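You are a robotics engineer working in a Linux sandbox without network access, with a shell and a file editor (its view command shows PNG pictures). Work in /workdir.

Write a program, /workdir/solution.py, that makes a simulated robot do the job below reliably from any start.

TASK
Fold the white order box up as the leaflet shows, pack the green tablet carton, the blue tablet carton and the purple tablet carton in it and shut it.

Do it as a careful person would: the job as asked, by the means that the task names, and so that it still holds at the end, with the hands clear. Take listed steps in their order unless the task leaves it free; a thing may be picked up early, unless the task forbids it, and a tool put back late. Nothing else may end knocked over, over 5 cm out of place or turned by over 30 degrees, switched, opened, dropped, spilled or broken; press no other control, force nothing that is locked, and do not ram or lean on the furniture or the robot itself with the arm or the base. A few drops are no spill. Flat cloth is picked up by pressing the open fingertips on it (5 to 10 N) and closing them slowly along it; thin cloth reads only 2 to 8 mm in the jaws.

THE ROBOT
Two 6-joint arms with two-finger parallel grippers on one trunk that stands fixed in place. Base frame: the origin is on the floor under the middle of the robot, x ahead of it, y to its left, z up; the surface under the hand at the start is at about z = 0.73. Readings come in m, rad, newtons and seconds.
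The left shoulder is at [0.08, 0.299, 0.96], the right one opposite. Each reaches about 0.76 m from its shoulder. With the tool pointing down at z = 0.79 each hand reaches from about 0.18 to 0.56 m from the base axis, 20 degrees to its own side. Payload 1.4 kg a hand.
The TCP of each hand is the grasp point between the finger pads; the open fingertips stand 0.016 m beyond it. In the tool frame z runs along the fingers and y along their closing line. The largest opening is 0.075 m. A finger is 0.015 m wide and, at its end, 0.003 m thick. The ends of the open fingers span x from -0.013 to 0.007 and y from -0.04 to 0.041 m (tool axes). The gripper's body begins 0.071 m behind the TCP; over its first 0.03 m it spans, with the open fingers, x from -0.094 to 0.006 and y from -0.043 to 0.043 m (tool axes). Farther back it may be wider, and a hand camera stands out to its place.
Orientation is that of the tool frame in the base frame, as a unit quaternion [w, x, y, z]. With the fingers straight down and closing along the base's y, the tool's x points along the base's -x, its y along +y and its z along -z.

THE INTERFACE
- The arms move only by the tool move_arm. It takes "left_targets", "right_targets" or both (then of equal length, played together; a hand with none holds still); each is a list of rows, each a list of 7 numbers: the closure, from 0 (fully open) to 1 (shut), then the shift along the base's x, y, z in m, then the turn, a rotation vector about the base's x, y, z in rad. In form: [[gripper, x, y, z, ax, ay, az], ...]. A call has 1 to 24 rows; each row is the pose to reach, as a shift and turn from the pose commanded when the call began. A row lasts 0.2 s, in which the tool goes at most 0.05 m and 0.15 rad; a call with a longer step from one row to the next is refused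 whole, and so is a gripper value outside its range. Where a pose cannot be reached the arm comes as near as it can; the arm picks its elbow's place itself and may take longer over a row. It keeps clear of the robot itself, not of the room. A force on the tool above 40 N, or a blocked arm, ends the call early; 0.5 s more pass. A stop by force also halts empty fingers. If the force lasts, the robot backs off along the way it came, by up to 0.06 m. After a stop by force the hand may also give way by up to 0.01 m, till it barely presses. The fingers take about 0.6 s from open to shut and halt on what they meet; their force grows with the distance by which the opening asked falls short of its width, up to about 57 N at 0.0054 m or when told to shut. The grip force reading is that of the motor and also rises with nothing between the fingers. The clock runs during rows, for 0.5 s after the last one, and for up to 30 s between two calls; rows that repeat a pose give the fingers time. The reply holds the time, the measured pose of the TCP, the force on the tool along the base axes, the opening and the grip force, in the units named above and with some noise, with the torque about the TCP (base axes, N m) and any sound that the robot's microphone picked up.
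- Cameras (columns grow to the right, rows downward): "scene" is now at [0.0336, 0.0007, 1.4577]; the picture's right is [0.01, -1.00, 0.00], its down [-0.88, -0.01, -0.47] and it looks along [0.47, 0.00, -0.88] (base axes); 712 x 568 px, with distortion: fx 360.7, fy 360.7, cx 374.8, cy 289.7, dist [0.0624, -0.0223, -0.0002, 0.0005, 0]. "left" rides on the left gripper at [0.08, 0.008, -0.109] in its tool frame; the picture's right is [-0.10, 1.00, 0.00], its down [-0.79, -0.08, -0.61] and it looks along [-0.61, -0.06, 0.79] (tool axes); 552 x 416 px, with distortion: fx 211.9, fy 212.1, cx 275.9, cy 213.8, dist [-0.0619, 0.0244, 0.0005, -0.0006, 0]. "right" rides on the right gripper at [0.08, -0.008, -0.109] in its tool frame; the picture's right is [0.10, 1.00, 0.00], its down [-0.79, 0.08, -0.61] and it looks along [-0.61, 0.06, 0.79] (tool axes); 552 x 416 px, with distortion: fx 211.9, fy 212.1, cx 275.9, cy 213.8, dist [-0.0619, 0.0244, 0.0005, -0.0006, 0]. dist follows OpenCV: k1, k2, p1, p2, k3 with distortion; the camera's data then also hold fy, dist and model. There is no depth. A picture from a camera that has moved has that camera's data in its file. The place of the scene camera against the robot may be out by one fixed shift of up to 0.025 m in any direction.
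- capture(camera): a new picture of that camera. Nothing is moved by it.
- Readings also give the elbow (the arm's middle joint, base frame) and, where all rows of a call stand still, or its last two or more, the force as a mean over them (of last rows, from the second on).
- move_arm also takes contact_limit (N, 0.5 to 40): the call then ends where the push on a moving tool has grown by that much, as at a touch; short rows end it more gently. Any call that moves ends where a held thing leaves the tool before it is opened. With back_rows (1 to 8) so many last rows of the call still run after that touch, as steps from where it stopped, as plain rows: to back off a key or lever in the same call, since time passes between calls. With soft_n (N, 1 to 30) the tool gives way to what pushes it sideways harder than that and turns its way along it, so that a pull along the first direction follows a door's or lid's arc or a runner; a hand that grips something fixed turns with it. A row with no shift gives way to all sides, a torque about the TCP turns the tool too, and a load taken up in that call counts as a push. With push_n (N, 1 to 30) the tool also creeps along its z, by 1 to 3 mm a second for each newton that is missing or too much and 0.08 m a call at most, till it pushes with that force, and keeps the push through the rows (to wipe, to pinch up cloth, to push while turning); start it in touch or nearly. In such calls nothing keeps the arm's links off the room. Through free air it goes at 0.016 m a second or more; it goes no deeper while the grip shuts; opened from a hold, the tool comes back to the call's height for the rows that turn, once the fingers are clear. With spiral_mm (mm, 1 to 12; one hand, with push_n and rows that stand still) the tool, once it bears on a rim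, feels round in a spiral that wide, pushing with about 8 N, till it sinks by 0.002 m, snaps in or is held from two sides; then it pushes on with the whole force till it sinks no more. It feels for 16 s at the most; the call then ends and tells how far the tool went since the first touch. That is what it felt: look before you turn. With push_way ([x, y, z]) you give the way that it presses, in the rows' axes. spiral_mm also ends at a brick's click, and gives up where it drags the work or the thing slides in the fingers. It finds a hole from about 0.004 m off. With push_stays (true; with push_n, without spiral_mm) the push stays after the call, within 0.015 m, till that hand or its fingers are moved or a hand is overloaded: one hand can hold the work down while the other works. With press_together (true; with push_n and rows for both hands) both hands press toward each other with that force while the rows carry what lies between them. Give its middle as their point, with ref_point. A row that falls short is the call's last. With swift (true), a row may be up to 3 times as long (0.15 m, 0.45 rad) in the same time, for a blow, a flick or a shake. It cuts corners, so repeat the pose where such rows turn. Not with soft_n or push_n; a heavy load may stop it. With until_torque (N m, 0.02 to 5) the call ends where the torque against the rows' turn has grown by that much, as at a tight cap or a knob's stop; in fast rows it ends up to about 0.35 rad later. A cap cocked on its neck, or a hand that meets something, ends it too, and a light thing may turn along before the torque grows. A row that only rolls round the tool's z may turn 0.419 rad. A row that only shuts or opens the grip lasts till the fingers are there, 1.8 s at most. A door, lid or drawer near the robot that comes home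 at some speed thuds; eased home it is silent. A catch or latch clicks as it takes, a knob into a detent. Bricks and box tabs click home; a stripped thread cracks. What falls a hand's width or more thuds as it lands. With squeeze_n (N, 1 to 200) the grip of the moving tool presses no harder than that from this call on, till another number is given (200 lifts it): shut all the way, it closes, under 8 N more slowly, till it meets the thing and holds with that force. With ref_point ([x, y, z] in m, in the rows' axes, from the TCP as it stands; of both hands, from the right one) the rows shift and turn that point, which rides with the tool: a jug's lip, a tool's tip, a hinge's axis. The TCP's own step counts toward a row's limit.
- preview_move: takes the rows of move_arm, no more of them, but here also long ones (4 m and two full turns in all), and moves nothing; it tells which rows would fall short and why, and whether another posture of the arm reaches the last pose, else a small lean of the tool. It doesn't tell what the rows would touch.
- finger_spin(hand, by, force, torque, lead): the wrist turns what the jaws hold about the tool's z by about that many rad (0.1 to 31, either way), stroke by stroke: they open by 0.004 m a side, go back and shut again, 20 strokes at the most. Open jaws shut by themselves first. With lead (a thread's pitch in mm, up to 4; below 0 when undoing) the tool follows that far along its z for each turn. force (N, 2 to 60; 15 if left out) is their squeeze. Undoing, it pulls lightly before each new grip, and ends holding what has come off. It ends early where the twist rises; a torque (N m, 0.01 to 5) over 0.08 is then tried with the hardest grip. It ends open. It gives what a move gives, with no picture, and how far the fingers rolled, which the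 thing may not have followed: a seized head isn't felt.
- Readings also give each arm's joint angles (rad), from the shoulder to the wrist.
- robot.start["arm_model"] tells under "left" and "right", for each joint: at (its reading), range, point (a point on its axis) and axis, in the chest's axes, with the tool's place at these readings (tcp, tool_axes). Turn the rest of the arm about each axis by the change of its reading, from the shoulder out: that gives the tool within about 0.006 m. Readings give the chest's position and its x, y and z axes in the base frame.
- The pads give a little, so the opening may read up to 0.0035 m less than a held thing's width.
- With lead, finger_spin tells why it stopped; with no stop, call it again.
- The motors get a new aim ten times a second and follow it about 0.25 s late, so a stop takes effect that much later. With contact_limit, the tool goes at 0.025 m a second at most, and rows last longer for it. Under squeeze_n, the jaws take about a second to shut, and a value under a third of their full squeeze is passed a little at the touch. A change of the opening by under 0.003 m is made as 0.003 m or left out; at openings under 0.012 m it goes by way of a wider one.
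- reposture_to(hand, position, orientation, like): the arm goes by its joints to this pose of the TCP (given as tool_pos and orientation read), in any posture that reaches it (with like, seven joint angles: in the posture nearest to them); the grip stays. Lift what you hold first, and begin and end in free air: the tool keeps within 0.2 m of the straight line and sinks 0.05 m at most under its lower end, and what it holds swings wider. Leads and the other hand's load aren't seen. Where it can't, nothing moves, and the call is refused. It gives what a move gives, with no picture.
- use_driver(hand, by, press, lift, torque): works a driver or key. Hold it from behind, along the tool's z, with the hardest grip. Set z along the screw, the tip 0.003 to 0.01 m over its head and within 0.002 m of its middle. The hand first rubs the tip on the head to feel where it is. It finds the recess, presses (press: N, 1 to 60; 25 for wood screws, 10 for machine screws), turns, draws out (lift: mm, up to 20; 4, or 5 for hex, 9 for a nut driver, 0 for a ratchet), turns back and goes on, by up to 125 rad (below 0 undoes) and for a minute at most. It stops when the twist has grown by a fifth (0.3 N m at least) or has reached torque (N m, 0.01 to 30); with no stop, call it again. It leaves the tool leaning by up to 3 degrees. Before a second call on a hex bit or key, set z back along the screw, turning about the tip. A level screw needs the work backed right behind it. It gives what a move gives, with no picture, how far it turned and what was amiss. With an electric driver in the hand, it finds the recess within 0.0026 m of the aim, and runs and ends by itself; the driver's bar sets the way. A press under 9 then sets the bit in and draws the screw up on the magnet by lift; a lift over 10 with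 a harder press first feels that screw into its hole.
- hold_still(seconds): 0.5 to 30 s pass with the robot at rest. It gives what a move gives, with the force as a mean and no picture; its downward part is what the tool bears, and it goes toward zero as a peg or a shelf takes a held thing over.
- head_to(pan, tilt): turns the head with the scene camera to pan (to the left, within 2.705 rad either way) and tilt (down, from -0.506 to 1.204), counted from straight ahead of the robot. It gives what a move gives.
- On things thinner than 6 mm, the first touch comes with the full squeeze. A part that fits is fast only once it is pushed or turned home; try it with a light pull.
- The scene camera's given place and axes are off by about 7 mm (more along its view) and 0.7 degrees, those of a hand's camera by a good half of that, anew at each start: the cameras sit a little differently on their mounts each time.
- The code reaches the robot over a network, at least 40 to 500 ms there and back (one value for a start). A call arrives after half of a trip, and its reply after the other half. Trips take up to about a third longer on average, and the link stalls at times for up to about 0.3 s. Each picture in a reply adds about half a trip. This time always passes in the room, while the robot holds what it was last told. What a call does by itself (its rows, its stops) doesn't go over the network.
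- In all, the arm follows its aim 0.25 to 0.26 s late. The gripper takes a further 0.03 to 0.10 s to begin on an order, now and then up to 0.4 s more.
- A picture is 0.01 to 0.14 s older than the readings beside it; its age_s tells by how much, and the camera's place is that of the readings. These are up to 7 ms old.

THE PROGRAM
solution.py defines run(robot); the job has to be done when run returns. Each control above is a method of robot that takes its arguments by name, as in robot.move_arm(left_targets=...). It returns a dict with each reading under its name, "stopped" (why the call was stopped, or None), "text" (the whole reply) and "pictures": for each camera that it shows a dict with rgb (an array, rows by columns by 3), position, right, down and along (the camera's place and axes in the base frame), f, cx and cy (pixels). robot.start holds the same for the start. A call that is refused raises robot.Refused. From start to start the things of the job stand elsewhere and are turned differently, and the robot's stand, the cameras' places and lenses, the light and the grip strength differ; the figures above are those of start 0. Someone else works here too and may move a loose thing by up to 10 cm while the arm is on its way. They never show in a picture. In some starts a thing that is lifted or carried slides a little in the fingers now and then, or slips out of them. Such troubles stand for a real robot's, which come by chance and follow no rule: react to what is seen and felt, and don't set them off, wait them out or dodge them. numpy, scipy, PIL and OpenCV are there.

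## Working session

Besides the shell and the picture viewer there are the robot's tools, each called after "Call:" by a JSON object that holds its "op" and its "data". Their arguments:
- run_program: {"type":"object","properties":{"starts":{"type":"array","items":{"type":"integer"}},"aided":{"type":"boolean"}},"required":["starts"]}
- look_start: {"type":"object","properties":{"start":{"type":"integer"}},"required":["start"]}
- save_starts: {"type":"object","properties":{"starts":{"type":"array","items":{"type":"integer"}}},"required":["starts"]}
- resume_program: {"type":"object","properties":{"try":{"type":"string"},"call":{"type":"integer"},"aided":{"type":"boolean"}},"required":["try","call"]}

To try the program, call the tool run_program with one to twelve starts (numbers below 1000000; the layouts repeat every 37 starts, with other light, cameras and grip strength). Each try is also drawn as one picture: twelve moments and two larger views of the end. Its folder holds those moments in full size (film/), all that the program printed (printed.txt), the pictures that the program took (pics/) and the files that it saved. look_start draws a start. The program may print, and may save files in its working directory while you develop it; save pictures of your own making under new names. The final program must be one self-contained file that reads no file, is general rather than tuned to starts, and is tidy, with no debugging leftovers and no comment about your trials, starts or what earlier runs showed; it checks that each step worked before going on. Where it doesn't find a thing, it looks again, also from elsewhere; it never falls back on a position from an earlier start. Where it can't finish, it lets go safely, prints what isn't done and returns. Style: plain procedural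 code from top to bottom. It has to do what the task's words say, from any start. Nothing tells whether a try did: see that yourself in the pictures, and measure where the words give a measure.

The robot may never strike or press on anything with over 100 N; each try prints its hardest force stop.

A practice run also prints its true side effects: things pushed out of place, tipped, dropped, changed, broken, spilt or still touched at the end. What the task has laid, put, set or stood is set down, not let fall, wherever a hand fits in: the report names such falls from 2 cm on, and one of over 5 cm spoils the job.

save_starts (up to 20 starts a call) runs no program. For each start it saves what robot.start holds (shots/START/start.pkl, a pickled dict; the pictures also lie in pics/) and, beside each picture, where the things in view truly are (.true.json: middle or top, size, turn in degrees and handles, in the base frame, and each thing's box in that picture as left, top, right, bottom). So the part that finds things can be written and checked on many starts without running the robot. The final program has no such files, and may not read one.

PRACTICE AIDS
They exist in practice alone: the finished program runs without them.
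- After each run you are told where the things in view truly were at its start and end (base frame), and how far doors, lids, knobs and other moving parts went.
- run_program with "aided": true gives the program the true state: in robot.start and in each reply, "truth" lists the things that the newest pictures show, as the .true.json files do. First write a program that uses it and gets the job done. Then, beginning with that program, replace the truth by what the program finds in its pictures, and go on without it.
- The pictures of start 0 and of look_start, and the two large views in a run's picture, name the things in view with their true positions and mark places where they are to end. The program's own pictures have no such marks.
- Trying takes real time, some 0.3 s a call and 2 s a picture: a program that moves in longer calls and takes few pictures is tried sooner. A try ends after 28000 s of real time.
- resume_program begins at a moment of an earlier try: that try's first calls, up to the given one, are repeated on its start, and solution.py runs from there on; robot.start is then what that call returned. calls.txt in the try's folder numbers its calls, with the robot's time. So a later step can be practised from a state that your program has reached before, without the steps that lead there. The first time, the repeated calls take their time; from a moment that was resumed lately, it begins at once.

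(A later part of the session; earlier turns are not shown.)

```bash
cd /workdir; cat c5.py
```

```text
# ---------------------------------------------------------------- folding a flap with one hand

# Card springs back, so each fold is taken further than it is to stay, and some are held there.
# crease, way outward, width (mm), the angle to fold it to, seconds to hold it, the least angle that it has to keep
FLAPS = {
    'right side': ((86.5, 0), (1, 0), 40.7, 150, 8, 72),
    'left side': ((-86.5, 0), (-1, 0), 40.7, 150, 8, 72),
    'wall top': ((0, -101), (0, -1), 41.2, 105, 0, 42),
    'right lid wing': ((82, 159), (1, 0), 33, 180, 0, 73),
    'left lid wing': ((-82, 159), (-1, 0), 33, 180, 0, 73),
    'lid flap': ((0, 200.6), (0, 1), 32.7, 100, 0, 48),
}
PRESS = 17.0


def flap_frame(box, name, facing):
    (x, y), way = FLAPS[name][:2]
    return crease_frame(box, (x + 18 * facing * (name == 'wall top'), y), way, facing)


def over_flap(box, name, facing):
    return straddle(flap_frame(box, name, facing), 10, 62, 0, OPEN)


def flap_outline(hand, name, facing):
    frame = flap_frame(ORIGIN, name, facing)
    return {hand: [over_flap(ORIGIN, name, facing)] + [straddle(frame, -33, 3, tilt, jaws, -1, (-4, -PRESS))
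                                                       for tilt, jaws in ((0, OPEN), (40, 55), (40, 20))]}


def flap_ways(*names):
    return [way(name, fold_flap, (hand, name, facing), flap_outline(hand, name, facing))
            for name in names for hand in HANDS for facing in (1, -1)]


def pinch_flap(hand, name, facing):
    """One stroke: the inner finger holds the card down while the outer one takes the flap's edge up.

    Tells whether the flap came high enough to be folded right over.
    """
    width, final, seconds = FLAPS[name][2:5]
    frame = flap_frame(S.mean[BOX], name, facing)
    start = max(angle(name), 0)
    flat, hold = width * sind(start) < 8, seconds and start > 48
    inner = -min(69 - width * cosd(start), width + 9, 36 if name == 'wall top' else 99)
    level = -2.5 if flat else 0
    come_down(hand, straddle(frame, inner, 11, level, OPEN, -1))
    settle(hand)
    go(hand, straddle(frame, inner, 3, level, OPEN, -1),
       straddle(frame, inner, 3, level, OPEN, -1, (0, -PRESS), 0.1 if flat else -1), step=0.005)
    inner, height = fingertip(hand, frame, -1)
    level = np.degrees(np.arcsin(pose(hand)[1][:, 2] @ frame.out)) - 0.3
    depth, force, path = max(width * sind(start) - 3, 1), (-4.5, -PRESS), []
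    top = np.clip(np.degrees(np.arcsin(np.clip((width * sind(55) - depth) / -inner, 0, 1))), 40 if hold else 28, 40)
    for share in np.clip(np.arange(-2, 14) / 10, 0, 1):
        tilt, reach = level + share * (top - level), -inner - 4 * share * flat
        lead = np.degrees(np.arcsin(min(1, (depth + reach * sind(tilt)) / width)))
        flush = reach * cosd(tilt) + 1.5
        span = flush + width * cosd(lead)
        path.append(straddle(frame, -reach, height, tilt, span, -1, force, -0.5 if flat and not share else -1, min(16, span - flush)))
    go(hand, *path, swing=0.14, squeeze_n=16)
    note('stroke', round(start), round(inner), round(height), name, 'lead', round(lead), round(opening(hand) - span))  #dev
    ready = lead > 50 and not flat
    if ready:
        over = min(final, 158)
        last = (1.5 + 1.5 * cosd(over) - inner * sind(over)) / sind(over - top)
        for jaws, squeeze in ((max(flush, last), 16), (last, 28)):
            go(hand, *[straddle(frame, inner, height, top, w, -1, force)
                       for w in np.linspace(opening(hand), jaws, 2 + int(abs(opening(hand) - jaws) / 4))[1:]], squeeze_n=squeeze)
        note('closed', name, round(opening(hand)), round(jaws))  #dev
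        if final > over:
            last = max(last, 18)
            go(hand, *[straddle(frame, inner, height, np.degrees(np.arcsin(3 / last)), last, -1, (0, -PRESS), 0.2)] * 2)
            note('flattened', name)  #dev
            go(hand, straddle(frame, inner, height, top, last, -1, (0, -PRESS)))
        if hold:
            wait(seconds)
            note('held', name, round(opening(hand)), round(S.reply[hand + '_grasp_force']))  #dev
    inner = fingertip(hand, frame, -1)[0]
    go(hand, *[straddle(frame, inner, height, top, w, -1, (0, -PRESS)) for w in np.linspace(opening(hand), OPEN, 5)[1:]],
       straddle(frame, inner, height, 10, OPEN, -1, (0, -PRESS)), squeeze_n=200)
    inner = fingertip(hand, frame, -1)[0]
    go(hand, straddle(frame, inner, height, 10, OPEN, -1), straddle(frame, inner, 25, 10, OPEN, -1))
    return ready and (hold or not seconds)


def fold_flap(hand, name, facing):
    approach(hand, over_flap(S.mean[BOX], name, facing), {name: (0, 105)} if name in S.tried else None)
    S.tried.add(name)
    for _ in range(6):
        try:
            over = pinch_flap(hand, name, facing)
        except Halted:
            over = False
            let_go(hand)
            loosen(0.012, 5)
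        loosen(0.006, 2)
        go(hand, over_flap(S.mean[BOX], name, facing), free=True)
        see_box(hand, {name: (0, 105 if over else min(angle(name) + 75, 105))})
        if over and angle(name) > FLAPS[name][5]:
            return True
        if ease(flap_outline(hand, name, facing), S.mean[:3]) < ENOUGH:
            break
    return False


# ---------------------------------------------------------------- the ears

def ear_name(end, which):
    return ('right ' if which > 0 else 'left ') + ('back' if end > 0 else 'front') + ' ear'


def ear_pose(box, end, which, fold, z=3, press=0, wide=0, shift=0):
    """One fingertip is the pivot on the flat card while the other is behind the ear (end: 1 back, which: 1 right)."""
    pivot = np.array([which * 35, end * 83])
    behind = 1.5 + 4 * (fold > 60) + wide
    push = np.array([which * (86.5 - 34 * sind(fold) + behind * cosd(fold)), end * (53.3 + 34 * cosd(fold) + behind * sind(fold))])
    span = np.linalg.norm(push - pivot)
    way = about(UP, which * end * np.degrees(np.arcsin(6 / span)))[:2, :2] @ (push - pivot) / span
    frame = crease_frame(box, pivot, way, -which * end)
    return straddle(frame, shift, z, 5 if fold < 20 else 3, min(np.sqrt(span ** 2 - 36), OPEN), -1, (0, -press))


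def ear_ways():
    return [way(ear_name(end, which), fold_ear, (hand, end, which),
                {hand: [ear_pose(ORIGIN, end, which, 0, 55, wide=25)] + [ear_pose(ORIGIN, end, which, fold, 3, 14) for fold in (0, 90, 160)]})
            for end in (1, -1) for which in (1, -1) for hand in HANDS]


def fold_ear(hand, end, which):
    name = ear_name(end, which)
    side = PANELS[name][0]
    approach(hand, ear_pose(S.mean[BOX], end, which, 0, 55, wide=25), {name: (0, 105)} if name in S.tried else None)
    S.tried.add(name)
    S.done.discard('upright ' + side)
    box = S.mean[:3].copy()
    shift = np.clip(38 * cosd(angle(side)) - 34 * sind(angle(name) - 10) - 3, 0, 25)
    come_down(hand, ear_pose(box, end, which, 0, 55, wide=25), *[ear_pose(box, end, which, 0, z, wide=25, shift=shift) for z in (55, 14)])
    go(hand, ear_pose(box, end, which, 0, 11, wide=25), step=0.007, free=True)
    settle(hand, 0.003)
    go(hand, ear_pose(box, end, which, 0, wide=25), ear_pose(box, end, which, 0, 3, 14, wide=25), step=0.005)
    for fold in (0, 30, 60, 90, 120, 140, 160):
        go(hand, ear_pose(box, end, which, fold - 15, 3, 14), ear_pose(box, end, which, fold, 3, 14), step=0.005, swing=0.06)
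    note('swept', name, side)  #dev
    go(hand, *[ear_pose(box, end, which, fold, 3, 14) for fold in (140, 120, 100, 80)], ear_pose(box, end, which, 70),
       ear_pose(box, end, which, 70, 55), ear_pose(box, end, which, 0, 55, wide=25))
    loosen(0.003, 1.5)
    expect(FOLD[side], 68, 6)
    see_box(hand, {name: (0, 105)})
    return angle(name) > 68


def upright_ways():
    """Sweeping the ears leaves the sides leaning outward; a grip on each sets it upright again."""
    return [way('upright ' + name, slide_box, (hand, name, facing), grip_outline(hand, name, facing))
            for name in ('right side', 'left side') for hand in HANDS for facing in (1, -1)]


# ---------------------------------------------------------------- the front, with one hand holding the floor down

FRONT = [FOLD['front wall'], FOLD['wall top'], FOLD['inner wall']]


def hold_path(box, side):
    """The way of the holding hand from the back onto the floor; its camera is at that side (1 right)."""
    frame = crease_frame(box, (15 * side, 0), (0, 1), -side)
    return [straddle(frame, r, z, -35, 0, force=(0, -push)) for r, z, push in ((45, 60, 0), (27, 14, 0), (25, 4, 0), (25, 4, PRESS))]


def hold_down(hand, path_at):
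    """Set the shut fingers down along the path that path_at gives for the box, and leave them pressing."""
    rest(other(hand))
    approach(hand, changed(path_at(S.mean[BOX])[0], jaws=OPEN))
    path = path_at(S.mean[BOX])
    go(hand, path[0], path[0], path[1], free=True)
    go(hand, *path[2:], step=0.005)
    loosen(0.002, 0.7)
    return path


def front_frame(box, side):
    return crease_frame(box, (12 * side, -56.5), (0, -1), side)


def raise_pose(box, side, fold, jaws, back=20, pull=0):
    """The jaws round the standing hem, `back` mm from its foot, with the front wall folded by so much."""
    tilt = -20 + 0.55 * fold
    return straddle(front_frame(box, side), 41 * cosd(fold) - back * sind(tilt), 1.5 + 41 * sind(fold) + back * cosd(tilt),
                    tilt, jaws, force=(-pull * sind(fold), pull * cosd(fold)))


# The outer fingertip pushes the front wall nearly upright (further, and it would push the ears in). The inner
# one then rolls the hem (wall top and inner wall) over the ears, and the jaws pinch it down.
# outer fingertip (r, z), tilt, jaws, where the force bears, the force (outward, up)
RISE = ((82, 50, -60, OPEN, 0, 0, 0), (80, 17, -60, 50, 0, 0, 0), (45, 16, -60, 50, -1, -2, 0), (26, 17, -60, 50, 0, -3, 0),
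        (14, 20, -60, 50, 1, -4, 1), (8, 22, -60, 50, 1, -5, 0), (3.5, 22, -60, 50, 1, -5.5, 0))
ROLL = ((3.5, 22, -49, 46, 0, -4, -2), (3.5, 22, -37, 43, -1, -2.5, -5), (3.5, 18, -33, 40, -1, -2, -9), (3.5, 12, -32, 37, -1, -2, -13))
PINCH = ((3, 13, -32, 30, -1, -2, -12), (3, 14, -30, 23, -1, -2, -7), (3, 17, -20, 17, -1, -2, -3))
LOWER = ((3, 18, 0, 22, 0, -1, -2), (3, 13, 0, 25, 0, -1, -4))
SHUT = ((3, 13, 0, 10, 0, -1, -2), (3, 4, 0, 10, 0, -1, -14))


def tuck_path(box, side, steps, squeeze=0):
    return [straddle(front_frame(box, side), r, z, tilt, jaws, 1, force, bears, squeeze) for r, z, tilt, jaws, bears, *force in steps]


def follow(hand, path, tries=1):
    """Go through the waypoints one by one, each time adding what the soft arm lacked before.

    Each is gone to up to `tries` times while the hand is off it. Gives how far off the last one it stays.
    """
    offset = np.zeros(3)
    for i, w in enumerate(path):
        for _ in range(tries):
            go(hand, changed(w, p=w.p + offset), step=0.012)
            short = w.p - pose(hand)[0]
            offset = np.clip(offset + 0.45 * short, -0.012, 0.012)
            if np.linalg.norm(short) < 0.0025:
                break
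            S.last_q[hand] = read_joints(hand)
        note(i, (short @ about(UP, S.mean[2]) * 1000).round()[1:], front_truth())  #dev
    return np.linalg.norm(short)


def raise_front(hand, side):
    """Crease the front wall by lifting it by its hem."""
    approach(hand, raise_pose(S.mean[BOX], side, 0, OPEN, 70))
    box = S.mean[:3].copy()
    go(hand, raise_pose(box, side, 0, 45, 70), raise_pose(box, side, 0, 45), free=True)
    fold = 30 * (1 < grip(hand, raise_pose(box, side, 0, 0), 40) < 8)
    if fold:
        follow(hand, [raise_pose(box, side, up, 0, pull=4.5) for up in (20, 45, 65)])
    go(hand, raise_pose(box, side, fold, 0), *[raise_pose(box, side, fold, 45)] * 3, raise_pose(box, side, fold, OPEN, 70), squeeze_n=200)
    expect(FOLD['front wall'], fold, 5)


def seat_tabs(hand, box, side):
    """Squeeze the double wall shut, then ease the grip while pushing down, so that the pads drag the tabs home."""
    shut, push = tuck_path(box, side, SHUT, 10)
    go(hand, *tuck_path(box, side, LOWER), step=0.005, squeeze_n=200)
    go(hand, *[shut] * 3)
    wait(1)
    thickness = opening(hand)
    note('squeezed', round(thickness, 1), round(fingertip(hand, front_frame(box, side), 1)[1]), front_truth())  #dev
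    if 6 < thickness < 11:
        for force in (30, 22, 16, 12, 8):
            if S.clicks < 2:
                go(hand, *[push] * 4, squeeze_n=force)
        note('eased', S.clicks, front_truth())  #dev
        go(hand, changed(raised(push, 0), p=pose(hand)[0]))
    return 6 < thickness < 21


def tuck_front(hand, side):
    """Roll the hem over the ears and work the double wall until its two tabs click into their slots."""
    approach(hand, tuck_path(S.mean[BOX], side, RISE)[0], {'front wall': (0, 90)})
    box = S.mean[:3].copy()
    rise, roll = tuck_path(box, side, RISE), tuck_path(box, side, ROLL)
    expect(FRONT, (52, 56, 35), (5, 5, 20))
    go(hand, rise[0], changed(rise[0], jaws=50), rise[1], free=True)
    if follow(hand, rise[1:] + roll, 3) < 0.012:
        go(hand, *tuck_path(box, side, PINCH, 8), step=0.005, squeeze_n=35)
        note('pinched', round(opening(hand)), front_truth())  #dev
        for _ in range(4):
            if not seat_tabs(hand, box, side) or S.clicks > 1:
                break
    last = raised(S.aim[hand], 0, jaws=max(S.aim[hand].jaws, 40))
    go(hand, last, last, raised(last, 0.05), raised(last, 0.05, jaws=OPEN), squeeze_n=200)


def front_ways():
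    return [way('front', fold_front, (holder, side),
                {holder: hold_path(ORIGIN, side)[::3],
                 other(holder): [raise_pose(ORIGIN, side, fold, 45, 70) for fold in (0, 65)] + tuck_path(ORIGIN, side, (RISE + ROLL + LOWER + SHUT)[::2])}, 90 + 90 * side)
            for holder, side in (('right', 1), ('left', -1))]


def fold_front(holder, side):
    worker = other(holder)
    path = hold_down(holder, lambda box: hold_path(box, side))
    try:
        for _ in range(4):
            if S.clicks < 2:
                (raise_front if angle('front wall') < 20 else tuck_front)(worker, side)
    finally:
        if S.clicks > 1:
            S.done.add('front')
            expect(FRONT, (89, 81, 98), 2)
            expect([FOLD[name] for name in ('right side', 'left side', 'right front ear', 'left front ear')], 89, 1)
    go(holder, *path[2::-1], raised(path[0], 0.04))
    loosen(0.003, 1)
    see_box(worker)


# ---------------------------------------------------------------- the lid, with one hand holding the box down

LID = [FOLD['back wall'], FOLD['lid']]
# the lid's fold and the flap's bend, the push and the pinch, and where the two fingertips are on lid and flap
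TUCK = ((148, 75, 3, 4, 50, 21), (150, 92, 4, 6, 50, 21), (156, 104, 5, 7, 50, 21), (162, 104, 6, 7, 50, 19), (169, 102, 6, 7, 50, 16))


def lid_fold():
    return S.mean[LID].sum()


def weigh_path(box, side):
    """The way of the holding hand over the front wall onto the middle carton."""
    frame = crease_frame(box, (10 * side, -10), (0, -1), side)
    return [straddle(frame, back * sind(40), 20 + back * cosd(40) + up, -40, 0, force=(0, -push))
            for back, up, push in ((70, 12, 0), (2, 8, 0), (0, 0, 0), (0, 0, 13))]


def stop_path(box, side, further=0):
    """The way of the holding hand onto the top of the front wall."""
    frame = crease_frame(box, (22 * side, further - 50), (0, -1), side)
    return [straddle(frame, r, z, -55, 0, force=(0, -push)) for r, z, push in ((30, 75, 0), (1, 60, 0), (0, 46, 0), (0, 46, 16))]


def wing_pose(box, side, fold, jaws, above=0, pull=0):
    """The jaws round a standing wing (1 right), with the back wall folded by so much."""
    frame = crease_frame(box, (side * 81, 56.5 + 104 * cosd(fold) - 21 * sind(fold)), (side, 0), side)
    w = straddle(frame, 0, 104 * sind(fold) + 21 * cosd(fold) - 10 + above, 0, jaws)
    return waypoint(w.p, w.R, jaws, pull * (cosd(fold) * UP - sind(fold) * frame.along), ORIGIN)


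def on_lid(fold, far, off=0):
    """The point `far` mm along the lid's outside and `off` mm from it, in the plane across the back wall's foot.

    `fold` is the angle of lid and back wall together; the wall goes first unless the lid is creased already.
    """
    wall, off = min(np.interp(angle('lid'), (10, 40), (fold, fold / 2)), 90), off + 1.5
    return np.array([41 * cosd(wall) + far * cosd(fold) + off * sind(fold), 1.5 + 41 * sind(wall) + far * sind(fold) - off * cosd(fold)])


def on_flap(fold, bend, far):
    return on_lid(fold, 103, -1.5) + [far * cosd(fold + bend) + 1.5 * sind(fold + bend), far * sind(fold + bend) - 1.5 * cosd(fold + bend)]


def lid_frame(box, side):
    return crease_frame(box, (0, 56.5), (0, 1), -side)


def against(fold, push):
    return -push * sind(fold), push * cosd(fold)


def scoop_pose(box, side, fold, push=0, off=0, far=72):
    """The open jaws round the lid's ridge, the outer fingertip behind the lid."""
    return straddle(lid_frame(box, side), *on_lid(fold, far, off), np.interp(fold, (45, 90, 120), (-58, -45, -42)), 70, 1,
                    against(fold + np.interp(fold, (60, 100), (0, 25)), push))


def ridge_pose(box, side, fold, bend, push, pinch, far, deep):
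    """One fingertip pushes behind the lid's ridge, `far` mm along it, and the other `deep` mm down the flap."""
    rear = on_lid(fold, far)
    line = rear - on_flap(fold, bend, deep)
    return straddle(lid_frame(box, side), *rear, np.degrees(np.arctan2(line[1], line[0])), np.linalg.norm(line), 1,
                    np.add(against(fold, push), against(fold + bend, pinch)), 0)


def press_pose(box, side, fold, push, off=0):
    return straddle(lid_frame(box, side), *on_lid(fold, 50, off), -18, OPEN, 1, against(fold, push))


def lid_ways():
    return [way('lid', None, (holder, side),
                {holder: weigh_path(ORIGIN, side)[::3] + stop_path(ORIGIN, side)[::3],
                 other(holder): [wing_pose(ORIGIN, side, fold, 30, 30) for fold in (0, 40, 72)]
                 + [scoop_pose(ORIGIN, side, 33, 0, 12, 130), scoop_pose(ORIGIN, side, 33), scoop_pose(ORIGIN, side, 100, 3),
                    ridge_pose(ORIGIN, side, 123, 56, 2, 2, 70, 14), ridge_pose(ORIGIN, side, 156, 104, 5, 7, 50, 21),
                    press_pose(ORIGIN, side, 180, 14)]}, 90 + 90 * side)
            for holder, side in (('left', 1), ('right', -1))]


def lift_lid(hand, side):
    """Crease the back wall by lifting the lid by one wing, so that a finger fits under it."""
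    approach(hand, wing_pose(S.mean[BOX], side, 0, OPEN, 50))
    box = S.mean[:3].copy()
    go(hand, wing_pose(box, side, 0, 30, 50), wing_pose(box, side, 0, 30), free=True)
    fold = 40 * (1 < grip(hand, wing_pose(box, side, 0, 0), 20) < 8)
    if fold:
        go(hand, *[wing_pose(box, side, up, 0, pull=2.5) for up in range(12, 73, 12)])
        wait(6)
        go(hand, wing_pose(box, side, 55, 0), wing_pose(box, side, fold, 0))
    go(hand, *[wing_pose(box, side, fold, 30)] * 3, wing_pose(box, side, fold, 30, 50), wing_pose(box, side, fold, OPEN, 50), squeeze_n=200)
    see_box(hand, {'back wall': (0, 70)})


def hold_front_wall(hand, box, side):
    """Set the holding fingertips on the front wall; where they slip off it, try a little more to the other side."""
    further = 0
    for _ in range(3):
        path = stop_path(box, side, further)
        go(hand, path[1], free=True)
        settle(hand)
        go(hand, *path[2:], step=0.005)
        outside, height = fingertip(hand, front_frame(box, side), 0) + [4, 0]
        note('stop', round(outside), round(height))  #dev
        if height > 30:
            return path
        further += 5 * np.sign(outside)
        slipped = changed(path[2], p=pose(hand)[0])
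        go(hand, slipped, raised(slipped, 0.065 - height / 1000))
    raise Halted


def steer_flap(hand, box, side):
    """Bend the flap in while the lid comes down; tells whether it went down inside the front wall."""
    for more in (0, 10, 18):
        go(hand, ridge_pose(box, side, 135, 56, 2, 1.5, 70, 16), ridge_pose(box, side, 146 - more / 3, 56, 2, 1, 50, 20))
        note('ready', lid_truth())  #dev
        for fold, bend, push, pinch, far, deep in TUCK:
            go(hand, ridge_pose(box, side, fold - more / 3 * (fold < 160), bend + more, push, pinch + more / 10, far, deep), step=0.008)
        note('steered', round(1000 * np.linalg.norm(pose(hand)[0] - S.aim[hand].p)), lid_truth())  #dev
        if np.linalg.norm(pose(hand)[0] - S.aim[hand].p) < 0.016:
            return True
    return False


def tuck_lid(holder, side):
    """Swing the lid over, steer its flap into the box and press it home."""
    worker = other(holder)
    weigh = hold_down(holder, lambda box: weigh_path(box, side))
    S.tried.add('lid')
    for _ in range(2):
        if lid_fold() < 22:
            lift_lid(worker, side)
    box, fold = S.mean[:3].copy(), lid_fold()
    if fold < 22:
        raise Halted
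    S.sprung = np.maximum(S.sprung, (45, 15))
    travel(worker, scoop_pose(box, side, fold, 0, 12, 130))
    go(worker, scoop_pose(box, side, fold, 0, 10), free=True)
    go(worker, *[scoop_pose(box, side, up, 2 if up < 110 else 3) for up in range(50, 121, 10) if up > fold],
       *[ridge_pose(box, side, up, 56, 2, 2, 70, 14) for up in (122, 123)])
    note('over', lid_truth())  #dev

    # With the ridge between the worker's fingers the box stays put while the holder moves to the front wall.
    go(holder, weigh[2])
    go(holder, raised(weigh[0], -0.007), stop_path(box, side)[0], free=True)
    stop = hold_front_wall(holder, box, side)
    S.sprung = np.maximum(S.sprung, (50, 35))
    if steer_flap(worker, box, side):
        S.sprung = np.maximum(S.sprung, (53, 55))
        go(worker, ridge_pose(box, side, 171, 90, 9, 0, 50, 8), press_pose(box, side, 174, 10))
        go(holder, stop[2], stop[0])
        go(worker, press_pose(box, side, 180, 14))
        wait(8)
        note('pressed', lid_truth())  #dev
        go(worker, press_pose(box, side, 180, 0), press_pose(box, side, 180, 0, 70))
    else:
        expect(LID, S.sprung, 8)
        go(worker, ridge_pose(box, side, 135, 56, 2, 0, 70, 16), scoop_pose(box, side, 115, 2),
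           *[scoop_pose(box, side, lid_fold(), 0, 15, far) for far in (72, 130)])
        go(holder, stop[2], stop[0])


def cartons_show(view):
    """Whether the blue or the purple band shows where the box is."""
    points = ground_grid(S.mean, 0.18, 0.003) + (CARD + CARTON_TOP) * UP
    colour = sample(np.log(view.rgb), project(view, points))
    colour -= colour.mean(-1, keepdims=True)
    colour -= np.median(colour[45:76, 45:76], (0, 1))
    free = visible(view, points) & (look_up(S.room, points) > 0.02) & (look_up(S.footing, points) > 0)
    hues = np.array([BANDS[name] - np.mean(BANDS[name]) for name in ('blue', 'purple')])
    like = np.linalg.norm(colour[..., None, :] - hues, axis=-1) < 0.5 * np.linalg.norm(hues, axis=1)
    S.quality = ndimage.binary_opening(like.any(-1) & free, np.ones((2, 2))).sum()  #dev
    return ndimage.binary_opening(like.any(-1) & free, np.ones((2, 2))).sum() > 20


def shut_box():
    """Tuck the lid in, take the hands off and tell whether it stays shut: if it springs open, the cartons show."""
    if 'lid' not in S.tried:
        tuck_lid(*bring(lid_ways()).arguments)
    expect(LID, S.sprung, 10)
    loosen(0.01, 3)
    rest(*HANDS)
    view = picture('scene')
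    is_open = cartons_show(view)
    note('bands', S.quality)  #dev
    expect(LID + [FOLD['lid flap']], (*S.sprung, 56) if is_open else (87, 95, 83), 10 if is_open else 3)
    view = look(view, {'back wall': (0, 70)} if is_open else None) or find_box()
    if is_open:
        S.tried.discard('lid')
    return not is_open and not cartons_show(view)
```

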